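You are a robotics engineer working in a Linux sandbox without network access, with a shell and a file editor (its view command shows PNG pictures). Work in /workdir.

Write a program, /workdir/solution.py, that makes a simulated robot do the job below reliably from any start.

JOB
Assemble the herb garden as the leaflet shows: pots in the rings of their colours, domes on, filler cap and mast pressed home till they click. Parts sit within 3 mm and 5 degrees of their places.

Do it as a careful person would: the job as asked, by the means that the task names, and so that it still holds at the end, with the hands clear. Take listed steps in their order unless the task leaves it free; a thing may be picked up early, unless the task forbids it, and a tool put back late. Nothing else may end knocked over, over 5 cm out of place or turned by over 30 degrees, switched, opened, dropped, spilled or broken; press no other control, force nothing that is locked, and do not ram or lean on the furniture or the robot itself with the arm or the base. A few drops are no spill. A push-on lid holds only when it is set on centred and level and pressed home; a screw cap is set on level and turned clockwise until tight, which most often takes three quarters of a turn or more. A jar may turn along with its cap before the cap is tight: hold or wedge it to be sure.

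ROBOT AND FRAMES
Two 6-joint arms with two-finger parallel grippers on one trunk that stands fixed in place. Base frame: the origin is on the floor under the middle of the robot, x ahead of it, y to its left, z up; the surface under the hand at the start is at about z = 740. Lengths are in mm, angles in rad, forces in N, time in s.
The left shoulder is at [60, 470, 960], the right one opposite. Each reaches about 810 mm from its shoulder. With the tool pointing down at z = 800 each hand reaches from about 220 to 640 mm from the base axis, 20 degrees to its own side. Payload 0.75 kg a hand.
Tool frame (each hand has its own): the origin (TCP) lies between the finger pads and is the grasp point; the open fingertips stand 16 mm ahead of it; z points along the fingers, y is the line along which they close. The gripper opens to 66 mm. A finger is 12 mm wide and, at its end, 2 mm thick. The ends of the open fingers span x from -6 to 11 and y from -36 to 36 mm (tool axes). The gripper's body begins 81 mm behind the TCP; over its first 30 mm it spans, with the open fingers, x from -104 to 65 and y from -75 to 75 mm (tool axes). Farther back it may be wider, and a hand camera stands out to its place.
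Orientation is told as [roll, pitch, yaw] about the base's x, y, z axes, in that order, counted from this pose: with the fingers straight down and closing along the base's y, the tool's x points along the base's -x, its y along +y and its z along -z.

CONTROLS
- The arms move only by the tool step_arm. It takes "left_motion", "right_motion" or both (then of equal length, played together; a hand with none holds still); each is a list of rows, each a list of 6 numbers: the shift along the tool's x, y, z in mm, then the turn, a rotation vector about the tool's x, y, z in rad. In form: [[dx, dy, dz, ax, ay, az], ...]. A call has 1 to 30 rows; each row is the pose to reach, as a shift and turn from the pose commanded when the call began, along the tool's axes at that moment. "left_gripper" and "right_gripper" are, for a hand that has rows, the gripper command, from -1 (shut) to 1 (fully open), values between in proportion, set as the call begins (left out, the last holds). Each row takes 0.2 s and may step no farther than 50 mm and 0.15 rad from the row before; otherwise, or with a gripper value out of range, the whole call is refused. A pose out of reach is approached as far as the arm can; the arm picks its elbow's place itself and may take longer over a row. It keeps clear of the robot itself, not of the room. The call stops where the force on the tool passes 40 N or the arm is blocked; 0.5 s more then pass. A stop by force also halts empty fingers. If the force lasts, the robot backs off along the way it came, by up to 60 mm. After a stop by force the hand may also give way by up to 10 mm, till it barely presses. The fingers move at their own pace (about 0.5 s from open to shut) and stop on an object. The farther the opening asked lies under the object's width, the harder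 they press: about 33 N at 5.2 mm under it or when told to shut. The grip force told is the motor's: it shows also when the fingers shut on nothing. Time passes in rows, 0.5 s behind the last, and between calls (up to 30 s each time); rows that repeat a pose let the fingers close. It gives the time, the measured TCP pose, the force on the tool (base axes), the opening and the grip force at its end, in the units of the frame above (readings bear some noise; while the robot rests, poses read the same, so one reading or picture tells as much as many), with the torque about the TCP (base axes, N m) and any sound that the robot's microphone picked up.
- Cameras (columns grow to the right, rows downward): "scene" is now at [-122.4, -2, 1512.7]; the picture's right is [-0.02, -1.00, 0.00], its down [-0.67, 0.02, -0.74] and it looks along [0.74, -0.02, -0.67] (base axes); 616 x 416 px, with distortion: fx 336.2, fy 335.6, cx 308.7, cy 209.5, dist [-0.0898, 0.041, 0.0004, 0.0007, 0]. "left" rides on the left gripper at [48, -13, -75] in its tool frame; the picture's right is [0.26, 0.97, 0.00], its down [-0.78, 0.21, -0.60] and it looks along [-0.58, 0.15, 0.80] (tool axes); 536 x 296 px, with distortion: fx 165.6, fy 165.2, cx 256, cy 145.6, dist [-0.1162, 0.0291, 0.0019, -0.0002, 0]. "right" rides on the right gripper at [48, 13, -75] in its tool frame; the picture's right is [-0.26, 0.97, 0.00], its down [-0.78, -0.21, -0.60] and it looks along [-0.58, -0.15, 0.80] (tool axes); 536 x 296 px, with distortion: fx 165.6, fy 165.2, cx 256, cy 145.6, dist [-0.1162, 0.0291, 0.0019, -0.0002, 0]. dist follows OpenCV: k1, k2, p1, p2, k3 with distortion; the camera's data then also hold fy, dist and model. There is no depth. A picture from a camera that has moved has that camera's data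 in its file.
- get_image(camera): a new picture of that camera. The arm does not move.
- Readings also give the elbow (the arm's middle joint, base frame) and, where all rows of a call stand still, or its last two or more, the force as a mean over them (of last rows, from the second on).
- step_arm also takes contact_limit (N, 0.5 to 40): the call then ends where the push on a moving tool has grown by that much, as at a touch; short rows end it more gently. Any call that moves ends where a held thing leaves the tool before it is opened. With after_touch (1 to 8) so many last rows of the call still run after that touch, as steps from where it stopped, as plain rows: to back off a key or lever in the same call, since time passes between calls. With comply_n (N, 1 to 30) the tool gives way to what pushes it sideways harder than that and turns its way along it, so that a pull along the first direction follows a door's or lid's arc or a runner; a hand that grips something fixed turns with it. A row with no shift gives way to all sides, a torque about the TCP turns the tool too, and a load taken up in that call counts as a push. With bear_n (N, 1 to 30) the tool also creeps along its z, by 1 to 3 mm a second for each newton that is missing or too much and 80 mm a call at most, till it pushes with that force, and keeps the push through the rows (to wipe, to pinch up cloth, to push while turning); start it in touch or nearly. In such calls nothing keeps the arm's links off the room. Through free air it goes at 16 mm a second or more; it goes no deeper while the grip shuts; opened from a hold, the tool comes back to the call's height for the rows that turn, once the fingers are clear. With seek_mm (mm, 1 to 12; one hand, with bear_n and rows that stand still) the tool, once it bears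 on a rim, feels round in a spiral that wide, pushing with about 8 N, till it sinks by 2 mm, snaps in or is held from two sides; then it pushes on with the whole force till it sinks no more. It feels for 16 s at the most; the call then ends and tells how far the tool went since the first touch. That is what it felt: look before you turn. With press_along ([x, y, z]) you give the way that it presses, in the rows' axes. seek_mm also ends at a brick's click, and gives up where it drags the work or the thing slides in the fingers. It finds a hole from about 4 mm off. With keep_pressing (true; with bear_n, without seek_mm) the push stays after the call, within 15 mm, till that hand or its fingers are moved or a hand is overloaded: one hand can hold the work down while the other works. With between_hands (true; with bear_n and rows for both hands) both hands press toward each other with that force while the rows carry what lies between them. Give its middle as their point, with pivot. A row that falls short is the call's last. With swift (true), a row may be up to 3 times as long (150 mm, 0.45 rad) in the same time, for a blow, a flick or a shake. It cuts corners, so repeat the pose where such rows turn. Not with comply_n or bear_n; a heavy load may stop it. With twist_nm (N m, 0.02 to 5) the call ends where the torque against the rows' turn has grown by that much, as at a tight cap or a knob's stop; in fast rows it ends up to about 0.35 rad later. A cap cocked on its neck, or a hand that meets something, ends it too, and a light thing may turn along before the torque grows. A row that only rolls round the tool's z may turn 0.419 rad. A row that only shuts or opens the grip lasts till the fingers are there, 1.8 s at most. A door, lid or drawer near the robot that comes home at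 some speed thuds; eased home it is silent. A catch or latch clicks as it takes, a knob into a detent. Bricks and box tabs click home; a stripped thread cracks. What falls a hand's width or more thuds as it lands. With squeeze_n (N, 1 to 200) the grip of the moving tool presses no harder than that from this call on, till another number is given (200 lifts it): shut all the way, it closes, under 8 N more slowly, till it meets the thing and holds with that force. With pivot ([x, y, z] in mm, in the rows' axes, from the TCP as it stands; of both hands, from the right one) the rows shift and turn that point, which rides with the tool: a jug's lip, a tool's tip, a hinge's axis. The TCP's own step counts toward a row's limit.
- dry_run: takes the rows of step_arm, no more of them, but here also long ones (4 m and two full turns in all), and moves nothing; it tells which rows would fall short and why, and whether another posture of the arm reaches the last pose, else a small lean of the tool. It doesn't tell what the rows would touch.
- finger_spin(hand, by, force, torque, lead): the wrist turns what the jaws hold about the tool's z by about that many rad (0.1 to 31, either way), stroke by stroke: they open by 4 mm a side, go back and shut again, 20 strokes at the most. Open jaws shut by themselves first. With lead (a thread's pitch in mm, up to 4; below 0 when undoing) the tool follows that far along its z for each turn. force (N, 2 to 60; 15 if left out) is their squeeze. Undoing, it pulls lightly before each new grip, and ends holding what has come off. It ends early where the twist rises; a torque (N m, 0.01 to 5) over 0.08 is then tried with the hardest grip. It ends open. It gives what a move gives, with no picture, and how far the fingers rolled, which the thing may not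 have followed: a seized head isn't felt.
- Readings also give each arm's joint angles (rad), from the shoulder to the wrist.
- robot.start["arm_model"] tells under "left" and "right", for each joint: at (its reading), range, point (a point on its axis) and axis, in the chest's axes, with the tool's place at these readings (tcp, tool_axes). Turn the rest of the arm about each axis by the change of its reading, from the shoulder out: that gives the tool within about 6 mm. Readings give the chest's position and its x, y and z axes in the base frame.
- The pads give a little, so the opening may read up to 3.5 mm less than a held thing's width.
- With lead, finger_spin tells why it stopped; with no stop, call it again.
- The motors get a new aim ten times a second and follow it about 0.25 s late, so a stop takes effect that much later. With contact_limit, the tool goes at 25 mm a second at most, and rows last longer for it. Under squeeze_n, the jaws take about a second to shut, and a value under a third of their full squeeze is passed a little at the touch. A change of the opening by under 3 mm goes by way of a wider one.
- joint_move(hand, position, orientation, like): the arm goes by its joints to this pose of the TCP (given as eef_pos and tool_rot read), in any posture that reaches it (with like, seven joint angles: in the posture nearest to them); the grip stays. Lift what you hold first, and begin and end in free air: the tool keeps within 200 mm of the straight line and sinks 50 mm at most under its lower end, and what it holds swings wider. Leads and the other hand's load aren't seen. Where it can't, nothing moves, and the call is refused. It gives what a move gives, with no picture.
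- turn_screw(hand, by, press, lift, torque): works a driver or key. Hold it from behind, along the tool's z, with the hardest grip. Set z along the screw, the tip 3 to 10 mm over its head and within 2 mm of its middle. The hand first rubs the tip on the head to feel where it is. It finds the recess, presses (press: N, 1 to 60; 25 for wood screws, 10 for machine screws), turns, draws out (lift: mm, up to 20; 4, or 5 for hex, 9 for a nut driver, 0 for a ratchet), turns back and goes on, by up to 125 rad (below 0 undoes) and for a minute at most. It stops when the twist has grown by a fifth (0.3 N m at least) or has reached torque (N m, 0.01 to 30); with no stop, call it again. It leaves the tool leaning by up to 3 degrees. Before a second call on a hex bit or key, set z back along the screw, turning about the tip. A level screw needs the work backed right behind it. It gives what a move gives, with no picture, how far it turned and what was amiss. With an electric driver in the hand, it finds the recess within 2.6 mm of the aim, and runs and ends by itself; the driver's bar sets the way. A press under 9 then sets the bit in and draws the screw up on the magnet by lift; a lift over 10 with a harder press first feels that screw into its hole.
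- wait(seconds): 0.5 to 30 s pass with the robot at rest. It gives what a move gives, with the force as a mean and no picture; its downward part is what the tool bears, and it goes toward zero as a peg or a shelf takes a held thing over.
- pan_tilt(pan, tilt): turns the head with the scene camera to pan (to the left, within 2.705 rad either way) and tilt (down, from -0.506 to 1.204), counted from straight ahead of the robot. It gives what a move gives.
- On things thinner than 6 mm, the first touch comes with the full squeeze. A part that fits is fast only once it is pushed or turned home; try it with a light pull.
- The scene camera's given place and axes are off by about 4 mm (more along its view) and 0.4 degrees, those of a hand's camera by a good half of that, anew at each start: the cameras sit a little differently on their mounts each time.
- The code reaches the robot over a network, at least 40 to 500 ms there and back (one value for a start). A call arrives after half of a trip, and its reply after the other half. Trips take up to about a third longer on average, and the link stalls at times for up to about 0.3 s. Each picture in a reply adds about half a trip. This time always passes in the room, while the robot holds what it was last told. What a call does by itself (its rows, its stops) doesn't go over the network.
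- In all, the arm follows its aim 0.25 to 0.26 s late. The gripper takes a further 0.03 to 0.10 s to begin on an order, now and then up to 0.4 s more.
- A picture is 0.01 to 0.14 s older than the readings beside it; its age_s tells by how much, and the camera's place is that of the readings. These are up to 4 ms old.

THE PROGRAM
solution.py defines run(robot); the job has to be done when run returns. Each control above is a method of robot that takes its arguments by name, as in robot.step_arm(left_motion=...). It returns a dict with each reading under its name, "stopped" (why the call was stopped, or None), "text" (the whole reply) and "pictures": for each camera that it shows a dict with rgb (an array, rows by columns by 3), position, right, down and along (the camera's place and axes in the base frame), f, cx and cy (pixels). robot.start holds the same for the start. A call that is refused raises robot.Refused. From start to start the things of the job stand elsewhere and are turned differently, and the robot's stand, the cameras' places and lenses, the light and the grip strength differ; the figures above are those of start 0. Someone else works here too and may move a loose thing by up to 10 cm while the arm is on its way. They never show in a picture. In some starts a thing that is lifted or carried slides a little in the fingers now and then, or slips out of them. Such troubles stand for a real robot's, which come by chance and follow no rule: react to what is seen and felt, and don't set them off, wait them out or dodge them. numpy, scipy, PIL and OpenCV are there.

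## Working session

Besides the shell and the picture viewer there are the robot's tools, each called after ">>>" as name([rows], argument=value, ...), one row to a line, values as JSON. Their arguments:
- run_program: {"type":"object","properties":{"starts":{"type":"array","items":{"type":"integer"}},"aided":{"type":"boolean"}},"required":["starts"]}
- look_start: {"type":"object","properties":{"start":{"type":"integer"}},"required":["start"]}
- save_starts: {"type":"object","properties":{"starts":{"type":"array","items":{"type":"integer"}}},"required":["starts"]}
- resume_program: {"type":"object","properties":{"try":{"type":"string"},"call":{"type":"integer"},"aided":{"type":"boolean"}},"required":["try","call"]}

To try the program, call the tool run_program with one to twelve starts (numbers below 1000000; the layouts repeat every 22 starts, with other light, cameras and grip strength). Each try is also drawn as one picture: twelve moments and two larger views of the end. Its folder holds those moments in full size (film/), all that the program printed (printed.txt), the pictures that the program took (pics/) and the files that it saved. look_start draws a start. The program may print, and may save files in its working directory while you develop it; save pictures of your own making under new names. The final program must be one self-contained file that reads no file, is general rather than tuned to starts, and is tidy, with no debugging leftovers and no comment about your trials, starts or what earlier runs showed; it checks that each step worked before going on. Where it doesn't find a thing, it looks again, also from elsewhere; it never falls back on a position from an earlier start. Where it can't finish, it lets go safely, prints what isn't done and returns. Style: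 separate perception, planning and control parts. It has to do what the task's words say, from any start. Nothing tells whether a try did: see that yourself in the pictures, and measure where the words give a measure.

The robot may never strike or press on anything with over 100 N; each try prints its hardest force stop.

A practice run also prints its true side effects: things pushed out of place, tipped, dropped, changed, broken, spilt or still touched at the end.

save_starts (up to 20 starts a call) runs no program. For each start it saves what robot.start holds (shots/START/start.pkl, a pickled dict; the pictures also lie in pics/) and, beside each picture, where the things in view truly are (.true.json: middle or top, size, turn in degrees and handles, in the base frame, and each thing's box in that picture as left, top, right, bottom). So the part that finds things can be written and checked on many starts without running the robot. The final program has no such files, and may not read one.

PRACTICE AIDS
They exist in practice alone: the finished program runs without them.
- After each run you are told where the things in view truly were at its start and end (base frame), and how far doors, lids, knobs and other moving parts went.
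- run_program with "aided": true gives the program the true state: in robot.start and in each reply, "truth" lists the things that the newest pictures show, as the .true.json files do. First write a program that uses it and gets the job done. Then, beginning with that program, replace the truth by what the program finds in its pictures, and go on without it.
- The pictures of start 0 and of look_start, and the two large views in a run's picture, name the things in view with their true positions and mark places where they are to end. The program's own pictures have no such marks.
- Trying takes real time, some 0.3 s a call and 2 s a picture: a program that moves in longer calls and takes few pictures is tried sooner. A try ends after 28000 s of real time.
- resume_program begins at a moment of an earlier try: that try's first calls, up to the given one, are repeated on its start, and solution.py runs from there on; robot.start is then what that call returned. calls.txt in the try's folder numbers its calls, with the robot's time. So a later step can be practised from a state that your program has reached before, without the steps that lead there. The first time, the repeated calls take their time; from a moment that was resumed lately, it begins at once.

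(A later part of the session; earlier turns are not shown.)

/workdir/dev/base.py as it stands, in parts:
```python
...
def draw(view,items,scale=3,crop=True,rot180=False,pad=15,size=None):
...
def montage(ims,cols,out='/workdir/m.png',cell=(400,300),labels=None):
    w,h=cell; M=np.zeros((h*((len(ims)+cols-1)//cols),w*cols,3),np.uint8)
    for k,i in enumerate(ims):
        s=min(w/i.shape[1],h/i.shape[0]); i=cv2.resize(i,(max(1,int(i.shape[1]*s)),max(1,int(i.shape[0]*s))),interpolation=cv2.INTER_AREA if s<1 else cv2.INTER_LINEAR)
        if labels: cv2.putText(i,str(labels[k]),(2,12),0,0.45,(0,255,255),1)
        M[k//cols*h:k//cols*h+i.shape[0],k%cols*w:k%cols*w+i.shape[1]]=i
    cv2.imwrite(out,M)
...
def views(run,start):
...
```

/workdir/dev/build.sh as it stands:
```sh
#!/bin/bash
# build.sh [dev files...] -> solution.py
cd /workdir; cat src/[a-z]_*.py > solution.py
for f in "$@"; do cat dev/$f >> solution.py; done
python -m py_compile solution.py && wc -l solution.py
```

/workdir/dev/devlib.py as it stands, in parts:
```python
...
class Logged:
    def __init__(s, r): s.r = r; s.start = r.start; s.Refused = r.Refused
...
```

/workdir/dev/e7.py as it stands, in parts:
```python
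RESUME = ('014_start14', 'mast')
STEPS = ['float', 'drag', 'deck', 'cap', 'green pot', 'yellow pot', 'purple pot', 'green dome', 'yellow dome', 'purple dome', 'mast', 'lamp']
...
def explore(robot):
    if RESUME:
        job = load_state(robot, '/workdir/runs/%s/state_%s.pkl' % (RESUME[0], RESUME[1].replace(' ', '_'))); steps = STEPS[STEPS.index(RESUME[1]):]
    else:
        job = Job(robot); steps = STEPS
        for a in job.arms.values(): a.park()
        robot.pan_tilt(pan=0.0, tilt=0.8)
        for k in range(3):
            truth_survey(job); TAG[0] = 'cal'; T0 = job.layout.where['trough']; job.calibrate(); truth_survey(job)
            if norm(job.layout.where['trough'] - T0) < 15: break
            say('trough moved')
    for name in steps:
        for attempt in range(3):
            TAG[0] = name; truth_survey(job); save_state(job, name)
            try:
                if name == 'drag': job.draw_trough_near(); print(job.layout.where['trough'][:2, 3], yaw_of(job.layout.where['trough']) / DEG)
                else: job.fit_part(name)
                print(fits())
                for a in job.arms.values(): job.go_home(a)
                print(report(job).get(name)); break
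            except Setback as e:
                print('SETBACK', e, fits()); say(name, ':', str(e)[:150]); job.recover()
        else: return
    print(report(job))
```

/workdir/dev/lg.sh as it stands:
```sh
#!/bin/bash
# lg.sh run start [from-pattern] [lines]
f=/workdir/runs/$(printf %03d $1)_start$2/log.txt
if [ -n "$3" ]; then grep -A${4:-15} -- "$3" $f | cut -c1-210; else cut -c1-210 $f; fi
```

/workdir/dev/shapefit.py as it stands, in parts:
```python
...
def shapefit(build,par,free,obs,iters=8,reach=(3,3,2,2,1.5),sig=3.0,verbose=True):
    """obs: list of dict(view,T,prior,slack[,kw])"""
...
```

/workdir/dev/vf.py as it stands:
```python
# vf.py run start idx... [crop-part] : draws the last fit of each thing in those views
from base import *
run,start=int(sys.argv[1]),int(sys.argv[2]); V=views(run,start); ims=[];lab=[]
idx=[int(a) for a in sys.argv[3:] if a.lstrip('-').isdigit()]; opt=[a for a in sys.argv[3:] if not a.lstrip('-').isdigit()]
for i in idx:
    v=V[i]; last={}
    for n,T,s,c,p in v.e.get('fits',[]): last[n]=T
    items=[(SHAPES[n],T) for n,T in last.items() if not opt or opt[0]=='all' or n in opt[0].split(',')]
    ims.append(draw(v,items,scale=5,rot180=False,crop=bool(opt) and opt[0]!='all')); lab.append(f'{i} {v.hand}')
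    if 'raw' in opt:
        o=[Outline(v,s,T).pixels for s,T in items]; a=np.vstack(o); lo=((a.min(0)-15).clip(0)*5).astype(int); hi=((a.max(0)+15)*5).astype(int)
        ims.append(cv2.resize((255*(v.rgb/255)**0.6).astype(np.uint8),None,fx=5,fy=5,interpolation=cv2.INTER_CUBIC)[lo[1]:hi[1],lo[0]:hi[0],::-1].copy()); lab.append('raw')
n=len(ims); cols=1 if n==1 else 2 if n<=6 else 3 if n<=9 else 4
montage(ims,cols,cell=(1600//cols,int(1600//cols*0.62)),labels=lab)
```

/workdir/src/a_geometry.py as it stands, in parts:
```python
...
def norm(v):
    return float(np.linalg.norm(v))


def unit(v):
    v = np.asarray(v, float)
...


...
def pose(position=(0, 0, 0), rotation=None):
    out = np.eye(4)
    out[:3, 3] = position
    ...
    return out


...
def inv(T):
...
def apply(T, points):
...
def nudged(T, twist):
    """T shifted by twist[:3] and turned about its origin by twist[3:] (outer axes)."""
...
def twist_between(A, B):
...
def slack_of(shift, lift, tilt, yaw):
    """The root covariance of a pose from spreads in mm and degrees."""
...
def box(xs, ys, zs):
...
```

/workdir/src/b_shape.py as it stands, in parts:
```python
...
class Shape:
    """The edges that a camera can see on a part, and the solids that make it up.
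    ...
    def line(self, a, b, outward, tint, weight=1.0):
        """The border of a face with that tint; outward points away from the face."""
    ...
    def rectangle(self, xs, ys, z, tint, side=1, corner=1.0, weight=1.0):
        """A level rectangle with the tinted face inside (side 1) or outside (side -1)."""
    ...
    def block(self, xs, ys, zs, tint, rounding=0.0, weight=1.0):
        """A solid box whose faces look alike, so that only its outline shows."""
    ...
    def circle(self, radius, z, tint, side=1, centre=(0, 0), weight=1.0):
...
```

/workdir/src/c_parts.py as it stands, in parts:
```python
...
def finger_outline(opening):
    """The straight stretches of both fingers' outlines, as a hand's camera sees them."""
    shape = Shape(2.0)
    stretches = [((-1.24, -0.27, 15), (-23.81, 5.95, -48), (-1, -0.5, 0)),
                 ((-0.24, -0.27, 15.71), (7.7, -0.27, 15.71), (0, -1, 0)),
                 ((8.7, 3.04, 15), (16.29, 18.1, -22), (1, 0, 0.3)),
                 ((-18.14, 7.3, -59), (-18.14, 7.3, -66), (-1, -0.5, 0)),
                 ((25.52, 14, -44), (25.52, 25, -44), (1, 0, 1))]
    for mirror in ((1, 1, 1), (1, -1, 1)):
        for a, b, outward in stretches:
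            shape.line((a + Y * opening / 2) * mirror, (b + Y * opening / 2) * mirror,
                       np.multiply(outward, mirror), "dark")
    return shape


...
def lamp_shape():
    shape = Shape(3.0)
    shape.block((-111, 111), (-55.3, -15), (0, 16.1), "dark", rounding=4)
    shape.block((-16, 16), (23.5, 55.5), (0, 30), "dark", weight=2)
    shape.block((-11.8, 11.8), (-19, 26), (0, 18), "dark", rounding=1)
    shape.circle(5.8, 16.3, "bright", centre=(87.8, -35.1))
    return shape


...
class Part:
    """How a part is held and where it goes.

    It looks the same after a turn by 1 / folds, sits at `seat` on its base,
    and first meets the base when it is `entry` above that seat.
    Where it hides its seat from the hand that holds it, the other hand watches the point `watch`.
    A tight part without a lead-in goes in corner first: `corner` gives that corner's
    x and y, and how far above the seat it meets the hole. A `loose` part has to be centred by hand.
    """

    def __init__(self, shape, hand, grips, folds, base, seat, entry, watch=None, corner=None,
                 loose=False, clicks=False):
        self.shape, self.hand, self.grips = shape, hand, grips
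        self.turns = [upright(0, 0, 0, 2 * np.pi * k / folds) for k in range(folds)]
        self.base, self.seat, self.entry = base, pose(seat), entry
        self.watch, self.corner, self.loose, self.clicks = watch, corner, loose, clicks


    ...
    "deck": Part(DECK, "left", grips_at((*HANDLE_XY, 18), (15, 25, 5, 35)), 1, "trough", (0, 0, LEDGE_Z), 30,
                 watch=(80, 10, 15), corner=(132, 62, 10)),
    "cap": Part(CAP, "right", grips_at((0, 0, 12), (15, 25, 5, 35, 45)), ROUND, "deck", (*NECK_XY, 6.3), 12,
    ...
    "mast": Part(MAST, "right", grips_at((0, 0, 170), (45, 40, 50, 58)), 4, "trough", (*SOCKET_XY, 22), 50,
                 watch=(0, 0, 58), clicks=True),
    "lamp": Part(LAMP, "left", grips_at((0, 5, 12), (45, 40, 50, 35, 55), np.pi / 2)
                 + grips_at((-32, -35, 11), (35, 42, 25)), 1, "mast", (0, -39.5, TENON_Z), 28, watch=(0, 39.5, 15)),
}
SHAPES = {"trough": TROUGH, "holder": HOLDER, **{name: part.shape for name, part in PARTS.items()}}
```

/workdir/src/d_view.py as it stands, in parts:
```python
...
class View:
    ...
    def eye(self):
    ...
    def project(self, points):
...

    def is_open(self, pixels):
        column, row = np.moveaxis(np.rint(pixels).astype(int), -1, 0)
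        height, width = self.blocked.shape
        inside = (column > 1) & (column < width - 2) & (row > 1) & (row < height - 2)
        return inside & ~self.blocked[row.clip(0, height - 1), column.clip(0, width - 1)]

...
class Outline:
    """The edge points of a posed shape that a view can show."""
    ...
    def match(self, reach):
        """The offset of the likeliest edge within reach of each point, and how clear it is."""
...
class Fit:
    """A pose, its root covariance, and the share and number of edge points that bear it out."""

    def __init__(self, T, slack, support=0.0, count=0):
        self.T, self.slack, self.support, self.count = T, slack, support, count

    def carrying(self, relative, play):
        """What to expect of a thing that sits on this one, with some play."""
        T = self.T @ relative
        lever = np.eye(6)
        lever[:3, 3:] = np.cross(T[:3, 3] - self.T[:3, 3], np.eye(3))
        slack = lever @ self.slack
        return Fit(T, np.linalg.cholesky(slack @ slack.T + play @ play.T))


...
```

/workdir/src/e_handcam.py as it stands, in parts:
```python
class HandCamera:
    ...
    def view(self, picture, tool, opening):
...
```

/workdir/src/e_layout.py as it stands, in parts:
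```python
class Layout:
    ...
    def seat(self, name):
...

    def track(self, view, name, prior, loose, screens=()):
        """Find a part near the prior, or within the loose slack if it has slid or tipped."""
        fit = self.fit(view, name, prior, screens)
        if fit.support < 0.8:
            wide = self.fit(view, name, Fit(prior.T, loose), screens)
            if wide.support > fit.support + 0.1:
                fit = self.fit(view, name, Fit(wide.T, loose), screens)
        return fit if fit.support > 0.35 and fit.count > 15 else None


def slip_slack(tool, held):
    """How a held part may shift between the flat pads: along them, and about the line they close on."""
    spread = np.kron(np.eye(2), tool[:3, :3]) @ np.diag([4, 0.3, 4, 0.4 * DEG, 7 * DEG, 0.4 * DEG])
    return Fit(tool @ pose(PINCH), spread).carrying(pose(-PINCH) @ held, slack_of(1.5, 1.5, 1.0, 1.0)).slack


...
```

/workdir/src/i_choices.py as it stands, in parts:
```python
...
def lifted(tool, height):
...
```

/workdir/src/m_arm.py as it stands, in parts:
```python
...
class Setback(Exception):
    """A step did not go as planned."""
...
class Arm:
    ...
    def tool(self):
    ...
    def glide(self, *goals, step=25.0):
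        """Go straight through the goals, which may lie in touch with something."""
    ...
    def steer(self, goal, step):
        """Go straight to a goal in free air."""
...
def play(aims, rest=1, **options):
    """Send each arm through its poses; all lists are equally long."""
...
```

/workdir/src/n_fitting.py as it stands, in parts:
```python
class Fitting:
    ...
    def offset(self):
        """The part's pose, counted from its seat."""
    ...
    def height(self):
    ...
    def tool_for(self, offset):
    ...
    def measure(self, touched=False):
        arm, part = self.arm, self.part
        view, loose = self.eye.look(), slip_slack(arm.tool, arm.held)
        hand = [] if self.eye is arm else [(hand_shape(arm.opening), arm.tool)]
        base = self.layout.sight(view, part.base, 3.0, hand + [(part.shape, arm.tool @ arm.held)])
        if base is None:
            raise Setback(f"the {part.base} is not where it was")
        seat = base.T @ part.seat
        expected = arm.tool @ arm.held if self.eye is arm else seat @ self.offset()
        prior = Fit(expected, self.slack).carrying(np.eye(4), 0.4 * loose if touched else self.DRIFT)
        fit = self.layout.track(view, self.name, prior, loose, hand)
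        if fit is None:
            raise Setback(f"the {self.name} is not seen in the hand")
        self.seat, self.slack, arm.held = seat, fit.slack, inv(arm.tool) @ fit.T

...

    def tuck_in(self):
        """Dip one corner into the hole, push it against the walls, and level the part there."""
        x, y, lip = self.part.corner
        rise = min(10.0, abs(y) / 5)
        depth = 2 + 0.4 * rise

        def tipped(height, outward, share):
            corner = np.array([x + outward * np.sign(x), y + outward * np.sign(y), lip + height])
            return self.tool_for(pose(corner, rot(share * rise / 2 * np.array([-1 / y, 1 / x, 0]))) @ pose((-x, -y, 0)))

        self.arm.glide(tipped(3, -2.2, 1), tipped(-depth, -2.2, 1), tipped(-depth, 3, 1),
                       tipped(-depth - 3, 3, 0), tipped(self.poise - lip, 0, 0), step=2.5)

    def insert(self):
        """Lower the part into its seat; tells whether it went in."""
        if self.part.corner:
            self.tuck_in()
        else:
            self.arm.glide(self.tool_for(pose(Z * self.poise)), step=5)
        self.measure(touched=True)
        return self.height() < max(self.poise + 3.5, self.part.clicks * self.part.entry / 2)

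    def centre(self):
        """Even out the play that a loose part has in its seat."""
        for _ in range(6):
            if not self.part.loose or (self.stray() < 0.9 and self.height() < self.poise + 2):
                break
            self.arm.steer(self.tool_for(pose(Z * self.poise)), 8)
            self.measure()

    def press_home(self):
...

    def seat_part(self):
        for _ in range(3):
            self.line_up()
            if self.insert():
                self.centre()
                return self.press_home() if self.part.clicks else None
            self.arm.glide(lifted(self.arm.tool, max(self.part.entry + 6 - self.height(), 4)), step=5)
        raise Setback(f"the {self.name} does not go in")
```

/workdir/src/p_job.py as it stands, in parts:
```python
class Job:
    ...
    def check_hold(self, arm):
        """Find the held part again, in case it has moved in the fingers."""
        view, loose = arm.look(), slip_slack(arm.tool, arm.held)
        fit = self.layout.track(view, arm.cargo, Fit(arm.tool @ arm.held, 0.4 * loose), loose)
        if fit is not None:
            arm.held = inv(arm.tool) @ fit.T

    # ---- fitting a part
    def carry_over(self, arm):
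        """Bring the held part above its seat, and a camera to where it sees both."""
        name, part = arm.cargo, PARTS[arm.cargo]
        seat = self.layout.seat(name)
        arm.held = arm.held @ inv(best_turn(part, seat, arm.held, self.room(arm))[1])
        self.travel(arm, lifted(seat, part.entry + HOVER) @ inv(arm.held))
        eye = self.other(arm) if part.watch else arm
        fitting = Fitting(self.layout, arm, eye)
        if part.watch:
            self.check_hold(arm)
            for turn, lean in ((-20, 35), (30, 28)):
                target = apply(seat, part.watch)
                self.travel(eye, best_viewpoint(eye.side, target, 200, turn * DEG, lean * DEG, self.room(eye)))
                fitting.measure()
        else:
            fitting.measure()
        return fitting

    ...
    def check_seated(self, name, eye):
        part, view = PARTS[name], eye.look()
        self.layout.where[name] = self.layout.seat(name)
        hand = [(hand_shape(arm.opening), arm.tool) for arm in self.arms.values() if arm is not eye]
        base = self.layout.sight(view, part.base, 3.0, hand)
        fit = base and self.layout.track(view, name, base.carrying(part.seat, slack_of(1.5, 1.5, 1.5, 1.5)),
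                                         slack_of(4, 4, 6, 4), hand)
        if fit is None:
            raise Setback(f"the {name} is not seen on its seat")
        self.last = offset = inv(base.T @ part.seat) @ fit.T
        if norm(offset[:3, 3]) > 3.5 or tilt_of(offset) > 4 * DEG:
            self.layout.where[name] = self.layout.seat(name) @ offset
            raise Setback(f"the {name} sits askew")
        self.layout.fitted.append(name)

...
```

View /workdir/m.png

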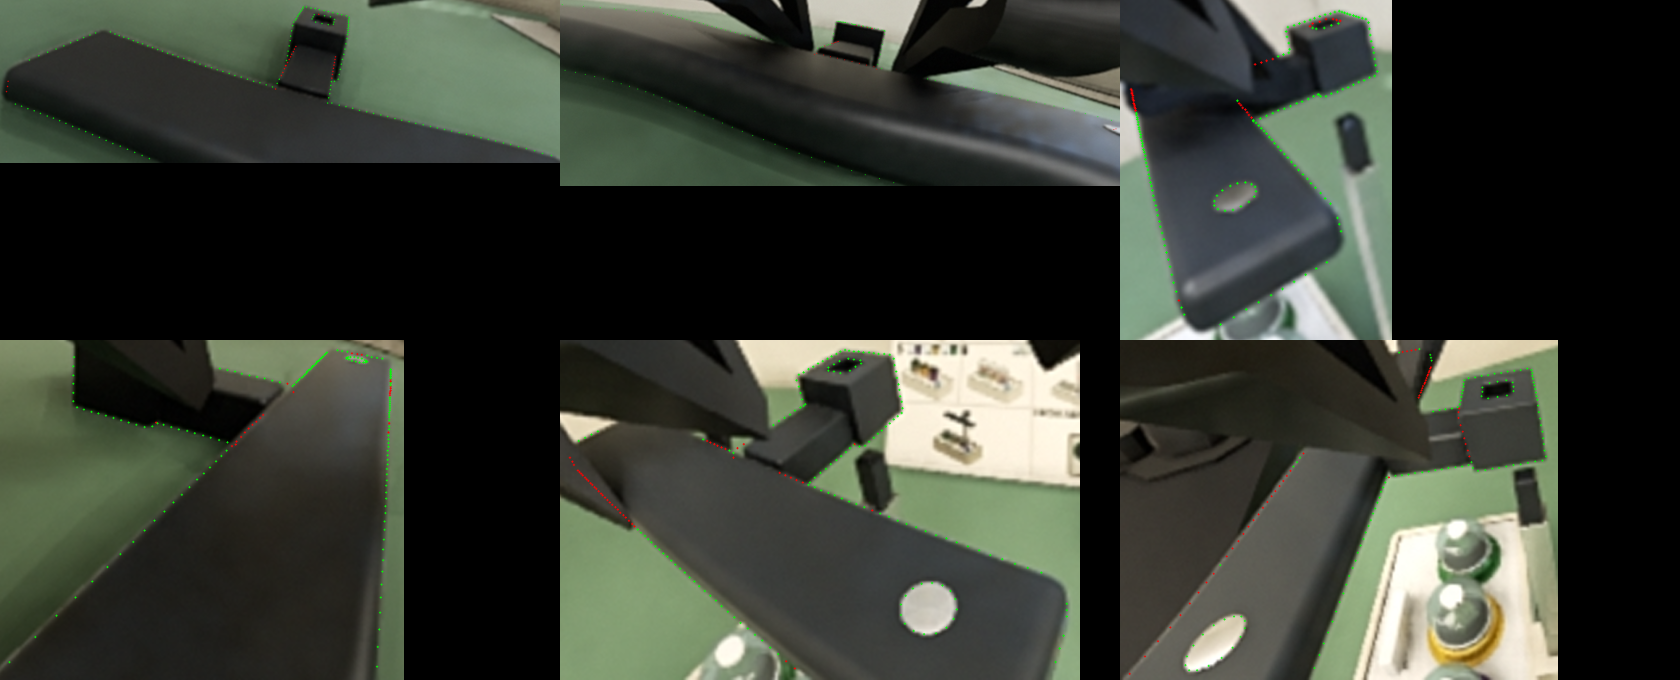

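```bash
cd /workdir; cat > dev/sub.py <<'E'
def sub(f,a,b):
    f='/workdir/src/'+f if '/' not in f else f
    s=open(f).read(); assert s.count(a)==1,(f,a,s.count(a)); open(f,'w').write(s.replace(a,b))
def between(f,a,b,new):
    """replace from the start of a up to (not including) b; b=None: to the end"""
    f='/workdir/src/'+f if '/' not in f else f
    s=open(f).read(); assert s.count(a)==1,(f,a,s.count(a)); i=s.index(a); j=len(s) if b is None else s.index(b,i+1); open(f,'w').write(s[:i]+new+s[j:])
E
cd dev; python - <<'E'
from sub import *
between('c_parts.py','    shape.block((-111, 111)','    return shape','''    shape.block((-110.5, 110.5), (-55.2, -14.7), (0, 16.2), "dark", rounding=4.7)
    shape.block((-16, 16), (23.5, 55.5), (0, 30), "dark", weight=2)
    shape.block((-11.8, 11.8), (-19, 26), (0, 18), "dark", rounding=1)
    shape.rectangle((-6.8, 6.8), (32.7, 46.3), 30, "dark", weight=2)
    shape.circle(5.8, 16.6, "bright", centre=(87, -35))
''')
sub('c_parts.py','''the other hand watches the point `watch`.
''','''the other hand watches: `watch` gives
    the point to look at, and the turns and leans (degrees) of the viewpoints.
''')
sub('c_parts.py','watch=(80, 10, 15)','watch=((80, 10, 15), (-20, 35), (30, 28))')
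sub('c_parts.py','watch=(0, 0, 58)','watch=((0, 0, 58), (-20, 35), (35, 30))')
sub('c_parts.py','''28, watch=(0, 39.5, 15)),''','''28,
                 watch=((0, 39.5, 15), (-15, 32), (55, 32))),''')
sub('d_view.py','''    def carrying(self, relative, play):''','''    def loosened(self, play):
        return Fit(self.T, np.linalg.cholesky(self.slack @ self.slack.T + play @ play.T))

    def carrying(self, relative, play):''')
sub('d_view.py','''        slack = lever @ self.slack
        return Fit(T, np.linalg.cholesky(slack @ slack.T + play @ play.T))
''','''        return Fit(T, lever @ self.slack).loosened(play)
''')
sub('d_view.py','''    def is_open(self, pixels):''','''    def depth_slack(self, point):
        """One picture tells little of how far away a thing is."""
        return np.r_[0.02 * (point - self.eye), 0, 0, 0][:, None]

    def is_open(self, pixels):''')
between('e_layout.py','    def track(','def slip_slack','''    def track(self, view, name, anchor, slack, loose, screens=()):
        """Find a part within the slack of an anchor pose, or within the loose slack if it has slid or tipped.

        The anchor has a slack of its own and takes its share of what the picture shows.
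        Gives the part's pose with its slack against the anchor, and the anchor's pose; or None.
        """
        fit = self.fit(view, name, anchor.loosened(slack), screens)
        if fit.support < 0.8:
            wide = self.fit(view, name, anchor.loosened(loose), screens)
            if wide.support > fit.support + 0.1:
                fit, slack = self.fit(view, name, Fit(wide.T, anchor.loosened(loose).slack), screens), loose
        if fit.support < 0.35 or fit.count < 15:
            return None
        own = slack @ slack.T
        total = own + anchor.slack @ anchor.slack.T
        share, moved = own @ np.linalg.inv(total), twist_between(anchor.T, fit.T)
        remaining = own - share @ (total - fit.slack @ fit.slack.T) @ share.T
        return Fit(fit.T, np.linalg.cholesky(remaining)), nudged(anchor.T, moved - share @ moved)


''')
sub('d_view.py','def __init__(self, T, slack, support=0.0, count=0):','def __init__(self, T, slack=np.zeros((6, 6)), support=0.0, count=0):')
between('n_fitting.py','        seat = base.T @ part.seat','    def tuck_in','''        offset = self.offset()
        anchor = Fit(arm.tool @ arm.held)
        if self.eye is not arm:
            anchor = base.carrying(part.seat @ offset, view.depth_slack(anchor.T[:3, 3]))
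        slack = Fit(anchor.T, self.slack).loosened(0.4 * loose if touched else self.DRIFT).slack
        found = self.layout.track(view, self.name, anchor, slack, loose, hand)
        if found is None:
            raise Setback(f"the {self.name} is not seen in the hand")
        fit, anchored = found
        self.seat = base.T @ part.seat if self.eye is arm else anchored @ inv(offset)
        self.slack, arm.held = fit.slack, inv(arm.tool) @ fit.T

    def line_up(self, aim):
        """Come down in steps until the part hangs straight over the aim (x and y from its seat)."""
        for step, clear in enumerate((10, 4, 4, 4, 4, 4, 4, 4)):
            self.arm.steer(self.tool_for(pose((*aim, self.part.entry + clear))), 8)
            self.measure()
            miss = norm(self.offset()[:2, 3] - aim)
            if self.height() < self.part.entry + 8 and miss < (1.4 if self.part.loose else 0.8) + 0.1 * step:
                return
        if miss > 3:
            raise Setback(f"the {self.name} does not line up with its seat")

''')
between('n_fitting.py','    def insert(self):','    def centre','''    def insert(self, aim):
        """Lower the part into its seat; tells whether it went in."""
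        part = self.part
        if part.corner:
            self.tuck_in()
        else:
            if part.watch:
                self.arm.glide(self.tool_for(pose((*aim, part.entry - 11))), step=3)
                self.measure(touched=True)
                if self.height() > part.entry - 4.5:
                    return False
            self.arm.glide(self.tool_for(pose(Z * self.poise)), step=5)
        self.measure(touched=True)
        return self.height() < max(self.poise + 3.5, part.clicks * part.entry / 2)

''')
between('n_fitting.py','    def seat_part',None,'''    def seat_part(self):
        """Where the part does not go in, try again a little nearer to the camera or farther from it."""
        sight = unit(apply(inv(self.seat), self.eye.tool[:3, 3])[:2] - self.part.seat[:2, 3] * 0)
        for shift in (0, 0, 1.3, -1.3, 2.5, -2.5):
            self.line_up(shift * sight)
            if self.insert(shift * sight):
                self.centre()
                return self.press_home() if self.part.clicks else None
            self.arm.glide(lifted(self.arm.tool, max(self.part.entry + 5 - self.height(), 4)), step=5)
        raise Setback(f"the {self.name} does not go in")
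''')
sub('n_fitting.py','sight = unit(apply(inv(self.seat), self.eye.tool[:3, 3])[:2] - self.part.seat[:2, 3] * 0)','sight = unit((self.eye.tool[:3, 2] @ self.seat[:3, :3])[:2])')
sub('p_job.py','''        fit = self.layout.track(view, arm.cargo, Fit(arm.tool @ arm.held, 0.4 * loose), loose)
        if fit is not None:
            arm.held = inv(arm.tool) @ fit.T
''','''        found = self.layout.track(view, arm.cargo, Fit(arm.tool @ arm.held), 0.4 * loose, loose)
        if found is not None:
            arm.held = inv(arm.tool) @ found[0].T
''')
sub('p_job.py','''            for turn, lean in ((-20, 35), (30, 28)):
                target = apply(seat, part.watch)
''','''            target = apply(seat, part.watch[0])
            for turn, lean in part.watch[1:]:
''')
sub('p_job.py','''        fit = base and self.layout.track(view, name, base.carrying(part.seat, slack_of(1.5, 1.5, 1.5, 1.5)),
                                         slack_of(4, 4, 6, 4), hand)
        if fit is None:
            raise Setback(f"the {name} is not seen on its seat")
        self.last = offset = inv(base.T @ part.seat) @ fit.T
''','''        found = base and self.layout.track(view, name, base.carrying(part.seat, 0.2 * self.layout.PLAY),
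                                           slack_of(1.5, 1.5, 1.5, 1.5), slack_of(4, 4, 6, 4), hand)
        if found is None:
            raise Setback(f"the {name} is not seen on its seat")
        self.last = offset = inv(found[1]) @ found[0].T
''')
sub('/workdir/dev/e7.py',"RESUME = ('014_start14', 'mast')","RESUME = ('017_start14', 'lamp')")
E
cd ..; dev/build.sh devlib.py e7.py; ls runs/017_start14; grep -n "== lamp" runs/017_start14/log.txt; tail -3 runs/017_start14/calls.txt
```

```text
1750 solution.py
calls.txt
film
film.png
log.pkl
log.txt
pics
printed.txt
solution.py
state_lamp.pkl
state_mast.pkl
16:== lamp: call 345, t=622
32:== lamp: call 392, t=706
46:== lamp: call 425, t=766
451 814.3 s step_arm
452 819.2 s step_arm
453 823.2 s step_arm
```

```bash
cd /workdir; sed -i "s/TAG\[0\] = name; truth_survey(job); save_state(job, name)/TAG[0] = name; truth_survey(job); save_state(job, name + str(attempt or ''))/" dev/e7.py; dev/build.sh devlib.py e7.py
```

```text
1750 solution.py
```

>>> resume_program(try="017_start14", call=425, aided=true)

```text
start 14: the program ran to its end; ended at 867 s after 62 calls; force stops 0; side effects: none; picture: runs/018_start14/film.png
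truly, at the start (base frame, mm): herb trough middle [542.0, -12.0, 776.0], turned -101.0 degrees; float gauge middle [425.0, -214.0, 781.0], turned -66.0 degrees; pot deck middle [539.0, 337.0, 755.0], turned -93.0 degrees; basil pot middle [386.0, -418.0, 777.0], turned -68.0 degrees; seedling dome middle [491.0, -440.0, 761.0], turned -91.0 degrees; thyme pot middle [541.0, -230.0, 777.0], turned -78.0 degrees; seedling dome middle [645.0, -335.0, 761.0], turned -81.0 degrees; sage pot middle [343.0, -225.0, 777.0], turned -71.0 degrees; seedling dome middle [636.0, -404.0, 761.0], turned -92.0 degrees; grow lamp middle [737.0, 289.0, 755.0], turned -58.0 degrees; filler cap middle [464.0, -292.0, 748.0], turned -83.0 degrees; lamp mast middle [628.0, -253.0, 863.0], turned -85.0 degrees; mast holder middle [628.0, -253.0, 760.0], turned -85.0 degrees
truly, at the end (base frame, mm): herb trough middle [381.0, -20.0, 776.0], turned -108.0 degrees; float gauge middle [360.0, -123.0, 791.0], turned -47.0 degrees; pot deck middle [364.0, -14.0, 817.0], turned -108.0 degrees; basil pot middle [404.0, 69.0, 799.0], turned -87.0 degrees; seedling dome middle [404.0, 70.0, 834.0], turned 11.0 degrees; thyme pot middle [386.0, 7.0, 799.0], turned -53.0 degrees; seedling dome middle [385.0, 8.0, 834.0], turned -70.0 degrees; sage pot middle [365.0, -56.0, 799.0], turned -65.0 degrees; seedling dome middle [365.0, -55.0, 834.0], turned -35.0 degrees; grow lamp middle [409.0, -30.0, 976.0], turned -108.0 degrees; filler cap middle [306.0, -105.0, 817.0], turned -48.0 degrees; lamp mast middle [447.0, -41.0, 877.0], turned -18.0 degrees; mast holder middle [628.0, -253.0, 760.0], turned -85.0 degrees
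```

```bash
cd /workdir; dev/lg.sh 18 14
```

```text
== lamp: call 426, t=0
v1 holds lamp opening 42.0 tilt 1.3 lamp 0.55/82 | lamp 0.58/79
v2 off [ 0.87 -2.23 53.94] rot [-0.58 -0.76 -0.81] F [1.1, -1.4, 1.7] trough 0.64/42 | mast 0.77/117 | lamp 0.96/145 TRUE [ 3.05 -3.78 53.5 ] tilt 2
v3 off [ 1.83 -2.88 53.56] rot [ 0.11 -1.32 -1.06] F [1.1, -1.4, 1.7] trough 0.79/144 | mast 0.85/131 | lamp 0.73/123 | lamp 0.73/122 TRUE [ 3.05 -3.78 51.5 ] tilt 2
v4 off [-2.89 1.82 38.33] rot [ 0.34 -0.48 -0.33] F [1.0, -0.7, 1.5] trough 0.77/139 | mast 0.89/121 | lamp 0.64/112 | lamp 0.64/114 TRUE [-1.02 2.26 39.5 ] tilt 1
v5 off [ 0.09 -0.48 32.66] rot [-0.17 -0.17 -0.1 ] F [2.7, -2.9, -2.1] trough 0.77/141 | mast 0.90/119 | lamp 0.60/101 | lamp 0.60/100 TRUE [ 1.81 0.03 33.5 ] tilt 0
v6 off [ 1.6 1.22 26.71] rot [-0.69 -1.05 -0.45] F [4.8, -3.9, 3.5] trough 0.77/142 | mast 0.92/116 | lamp 0.65/115 | lamp 0.65/115 TRUE [ 4.35 1.91 26.5 ] tilt 1
v7 off [ 1.44 0.08 37.14] rot [-0.11 0.02 -0.37] F [-7.7, 6.8, -4.4] trough 0.78/144 | mast 0.91/120 | lamp 0.61/108 | lamp 0.61/107 TRUE [ 4.66 0.96 37.5 ] tilt 0
v8 off [ 0.81 1.47 32.42] rot [-0.08 -0.13 0.34] F [8.4, -8.3, 1.6] trough 0.77/143 | mast 0.89/116 | lamp 0.63/106 | lamp 0.63/107 TRUE [ 4.04 2.86 32.5 ] tilt 0
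v9 off [ 0.2 1.19 32.62] rot [ 0.01 -0.25 -0.02] F [6.5, -6.6, 0.4] trough 0.77/143 | mast 0.90/116 | lamp 0.58/101 | lamp 0.58/101 TRUE [ 3.09 2.55 32.5 ] tilt 1
v10 off [ 0.54 0.28 33.28] rot [-0.1 0.06 -0.12] F [5.5, -6.0, 0.1] trough 0.77/143 | mast 0.94/119 | lamp 0.61/102 | lamp 0.61/102 TRUE [ 3.4 1.6 33.5] tilt 0
v11 off [-0.82 -0.2 26.05] rot [-0.28 -0.53 -0.27] F [6.4, -5.4, 3.7] trough 0.79/147 | mast 0.91/114 | lamp 0.64/112 | lamp 0.64/112 TRUE [ 1.5 0.98 26.5 ] tilt 1
v12 off [-2.18 -1.77 37.53] rot [-0.06 -0.03 0.07] F [-6.4, 6.3, -3.4] trough 0.77/144 | mast 0.82/116 | lamp 0.63/113 | lamp 0.63/113 TRUE [ 0.86 -0.28 37.5 ] tilt 0
v13 off [-0.97 -1.93 30.42] rot [ 0.27 0.14 -0.25] F [1.4, -0.3, 1.1] trough 0.79/147 | mast 0.87/115 | lamp 0.62/105 | lamp 0.62/106 TRUE [ 2.12 -0.92 30.5 ] tilt 0
v14 off [-2.06 0.67 30.93] rot [0.15 0.27 0.08] F [-2.0, 1.5, -3.8] trough 0.78/146 | mast 0.89/118 | lamp 0.60/105 | lamp 0.59/103 TRUE [ 0.24 1.62 30.5 ] tilt 0
v15 off [-2.06 -0.81 35.54] rot [-0.18 0.03 -0.1 ] F [7.5, -7.2, 1.5] trough 0.78/147 | mast 0.86/116 | lamp 0.62/111 | lamp 0.62/112 TRUE [ 0.86 -0.28 35.5 ] tilt 0
v16 off [-1.57 -0.73 25.59] rot [-0.41 -0.59 -0.24] F [6.5, -5.6, 3.4] trough 0.78/146 | mast 0.89/113 | lamp 0.62/106 | lamp 0.62/106 TRUE [ 0.86 -0.28 25.5 ] tilt 1
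v17 off [ 1.09 -0.66 38.16] rot [ 0.05 -0.21 -0.23] F [-5.9, 7.2, -3.4] trough 0.79/149 | mast 0.85/115 | lamp 0.63/113 | lamp 0.63/113 TRUE [ 3.71 0.65 37.5 ] tilt 0
v18 off [ 1.92 0.28 29.99] rot [ 0.24 0.11 -0.23] F [1.4, -1.0, 1.3] trough 0.78/147 | mast 0.89/113 | lamp 0.61/104 | lamp 0.61/104 TRUE [ 4.66 0.96 29.5 ] tilt 0
v19 off [ 1.72 -0.36 31.47] rot [-0.26 0.45 0.22] F [3.0, -3.3, -2.1] trough 0.77/144 | mast 0.88/116 | lamp 0.62/105 | lamp 0.61/103 TRUE [ 3.71 0.65 30.5 ] tilt 0
v20 off [ 1.05 0.18 32.45] rot [-0.1 0.08 -0.17] F [-3.4, 4.3, -3.7] trough 0.77/145 | mast 0.86/112 | lamp 0.58/101 | lamp 0.58/101 TRUE [ 3.4 1.6 31.5] tilt 0
v21 off [ 0.32 0.89 27.02] rot [-0.2 -0.69 -0.05] F [5.9, -4.5, 4.1] trough 0.79/149 | mast 0.89/113 | lamp 0.65/113 | lamp 0.65/113 TRUE [ 2.45 1.29 26.5 ] tilt 1
v22 off [-2.87 -0.97 36.67] rot [0.01 0.31 0.18] F [-6.3, 6.5, -4.6] trough 0.78/149 | mast 0.84/120 | lamp 0.65/113 | lamp 0.64/113 TRUE [-0.4 0.36 36.5 ] tilt 0
v23 off [-1.46 -1.84 32.88] rot [ 0.22 -0.01 -0.07] F [8.0, -7.5, 1.2] trough 0.78/149 | mast 0.88/119 | lamp 0.57/100 | lamp 0.57/101 TRUE [ 1.17 -1.23 32.5 ] tilt 0
v24 off [-2.33 -1.48 18.97] rot [ 0.08 -0.22 -0.3 ] F [5.7, -6.9, 0.5] trough 0.78/148 | mast 0.92/113 | lamp 0.67/119 | lamp 0.67/120 TRUE [-0.09 -0.59 18.5 ] tilt 0
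v25 off [-0.39 -0.01 0.66] rot [-0.35 -0.29 0.15] F [-0.3, 1.6, 2.9] trough 0.79/131 | mast 0.91/94 | lamp 0.73/140 | lamp 0.73/140 TRUE [1.81 0.03 0.5 ] tilt 0
v26 seated [-0.21 0.29 -2.08 1.76 0.17 -0.28] trough 0.76/125 | mast 0.90/91 | lamp 0.73/170 | lamp 0.73/170

TRUE [ 0.86 -0.28 -3.5 ] tilt 2
{'float': 'TRUE [0.45 0.36 0. ] tilt 0', 'deck': 'TRUE [-0.45 0.48 0. ] tilt 0', 'cap': 'TRUE [0.02 1.44 0.2 ] tilt 0', 'green pot': 'TRUE [ 0.25 -1.13 -0.5 ] tilt 0', 'yellow pot': 'TRUE [-1.22 0.91 -0.5 ] til
```

```bash
cd /workdir/dev; python vf.py 18 14 2 5 25 26 all; cp ../m.png ../m2.png; cat > q23.py <<'E'
from base import *
V=views(18,14); ims=[]
for i in [2,3,5,10,16,24,25,26]:
    v=V[i]; last={n:T for n,T,s,c,p in v.e['fits']}
    sc=9; im=cv2.resize((255*(v.rgb/255)**0.6).astype(np.uint8),None,fx=sc,fy=sc,interpolation=cv2.INTER_CUBIC)[:,:,::-1].copy()
    for n in ('lamp','mast'):
        v.screens=[(SHAPES[m],last[m]) for m in ('lamp','mast') if m!=n]
        o=Outline(v,SHAPES[n],last[n]); d,c=o.match(1.5)
        for p,dd,cc in zip(o.pixels,d,c): cv2.circle(im,tuple(np.rint((p+0.5)*sc-0.5).astype(int)),2,(0,255,0) if cc>0.15 and abs(dd)<0.9 else (0,0,255),-1)
    x,y=(v.project(apply(last['mast'],(0,0,232)))*sc).astype(int); im=np.pad(im,((400,400),(400,400),(0,0)))
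    ims.append(im[y+400-380:y+400+380,x+400-300:x+400+300][::-1,::-1].copy())
montage(ims,4,cell=(420,530))
E
python q23.py
```

```text
(no output)
```

View /workdir/m.png

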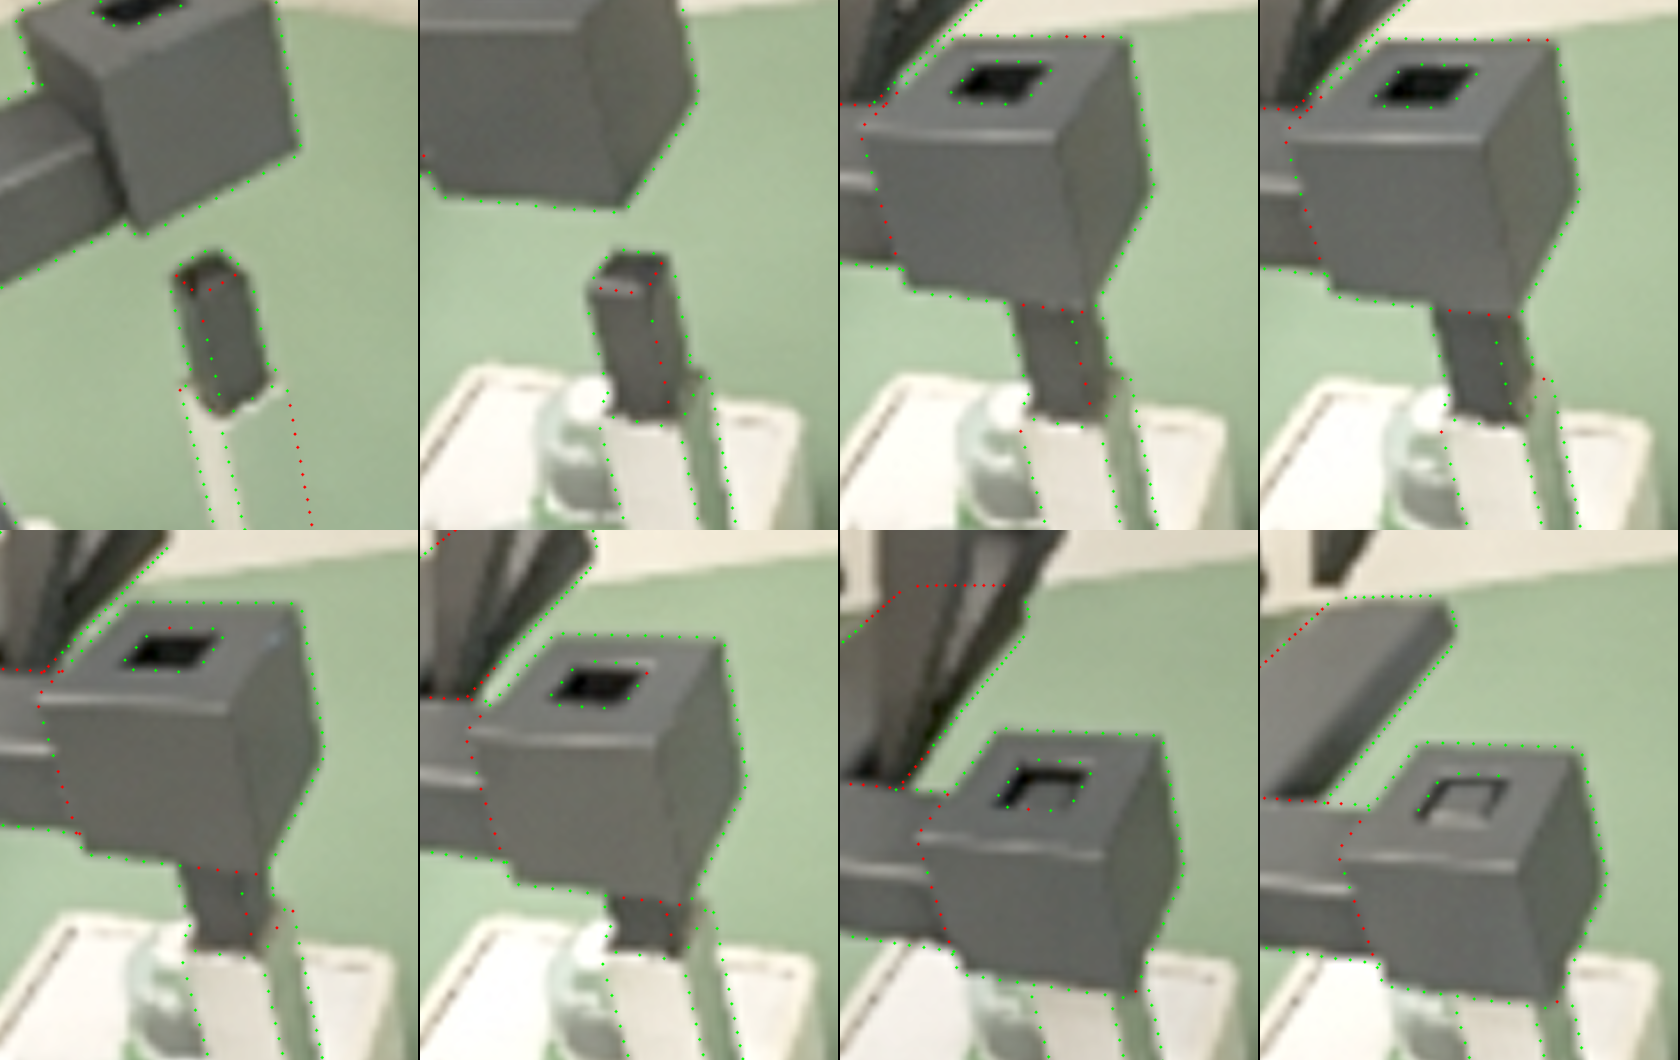

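View /workdir/m2.png

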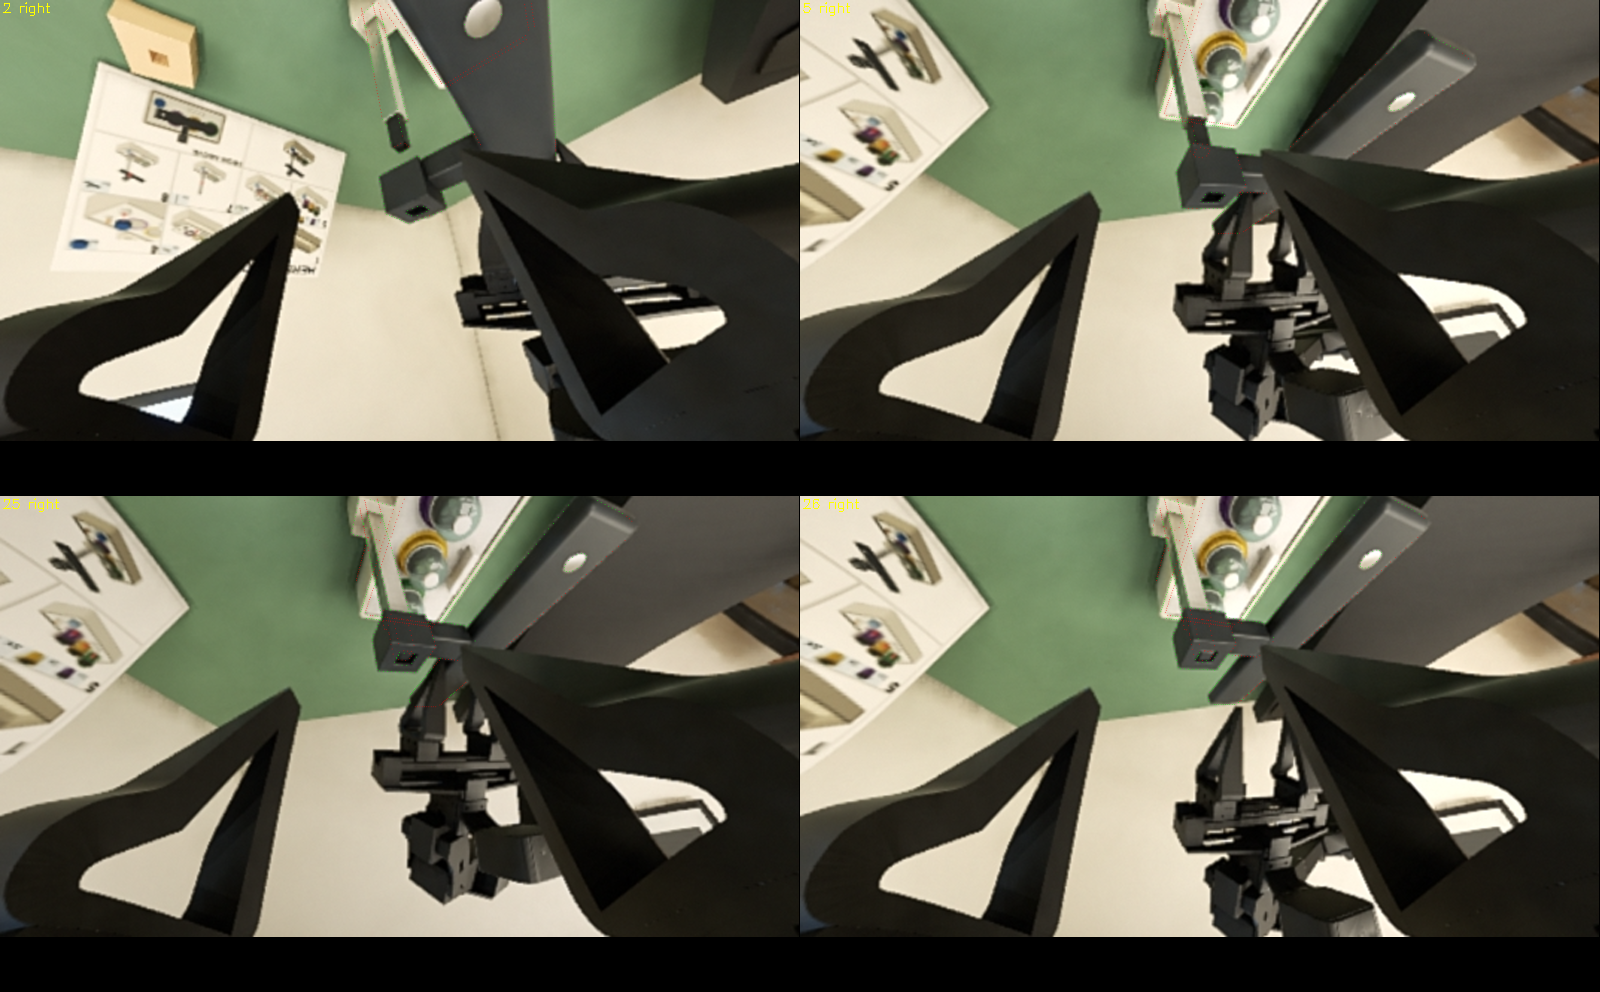

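```bash
cd /workdir/dev; cat > geo11.py <<'E'
from shapefit import *
def mast(p):
    S=Shape(3.0); w,t,zs,zt,c=p['w'],p['t'],p['zs'],230,p['c']
    S.block((-t,t),(-t,t),(199,zt),'dark',p['r'],weight=2)
    for a,b in itertools.product((1,-1),(1,-1)):
        S.line((a*w,b*w,8),(a*w,b*w,198),(a,b,0),'any')
    S.rectangle((-t,t),(-t,t),zs+0.5,'dark',weight=3)
    S.solids+=[box((-w,w),(-w,w),(2.5,zs))]
    return S
par=dict(w=8,t=6,zs=200.5,c=5.2,r=1.2)
for sets in ([(17,14,[1,2,3,4,5,6])],[(14,15,range(160,172))],[(13,10,range(160,175))],[(17,14,[14,24,25,37,38,39,50,51,52]),(18,14,[2,3])]):
  obs=[]
  for run,s,ks in sets:
    V=views(run,s)
    for k in ks:
        v=V[k]; f=[x for x in v.e.get('fits',[]) if x[0]=='mast']
        if f and norm(v.eye-apply(f[-1][1],(0,0,215)))<230: obs.append(dict(view=v,T=f[-1][1],prior=f[-1][1],slack=slack_of(2.5,2.5,0.7,0.7)))
  if obs: p=shapefit(mast,par,['w','t','zs','r'],obs,iters=8,reach=(4,3,2,2,1.5),sig=1.5)
  if sets[0][2][0]==1: A=[draw(o['view'],[(mast(p),o['T'])],scale=5,pad=5,rot180=True)[:500] for o in obs[:4]]
montage(A+[draw(obs[k]['view'],[(mast(p),obs[k]['T'])],scale=8,pad=5,rot180=True)[:500] for k in (0,2,-2,-1)],4,cell=(400,500))
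E
python geo11.py
```

```text
w=7.85(0.09) t=6.14(0.10) zs=200.33(0.38) r=2.16(0.52)
support [0.78 0.77 0.86 0.86 0.79 0.71] rms 0.25
w=7.89(0.06) t=6.09(0.08) zs=199.66(0.30) r=2.16(0.57)
support [0.93 0.94 0.73 0.85 0.88 0.88 0.96 0.9  0.92] rms 0.24
w=7.92(0.06) t=6.03(0.11) zs=200.94(0.34) r=1.51(0.69)
support [0.84 0.7  0.75 0.86 0.67 0.7  0.74 0.85 0.83] rms 0.24
w=7.85(0.05) t=6.13(0.07) zs=199.25(0.21) r=1.15(0.27)
support [0.72 0.39 0.75 0.63 0.81 0.79 0.67 0.82 0.84 0.76 0.84] rms 0.24
```

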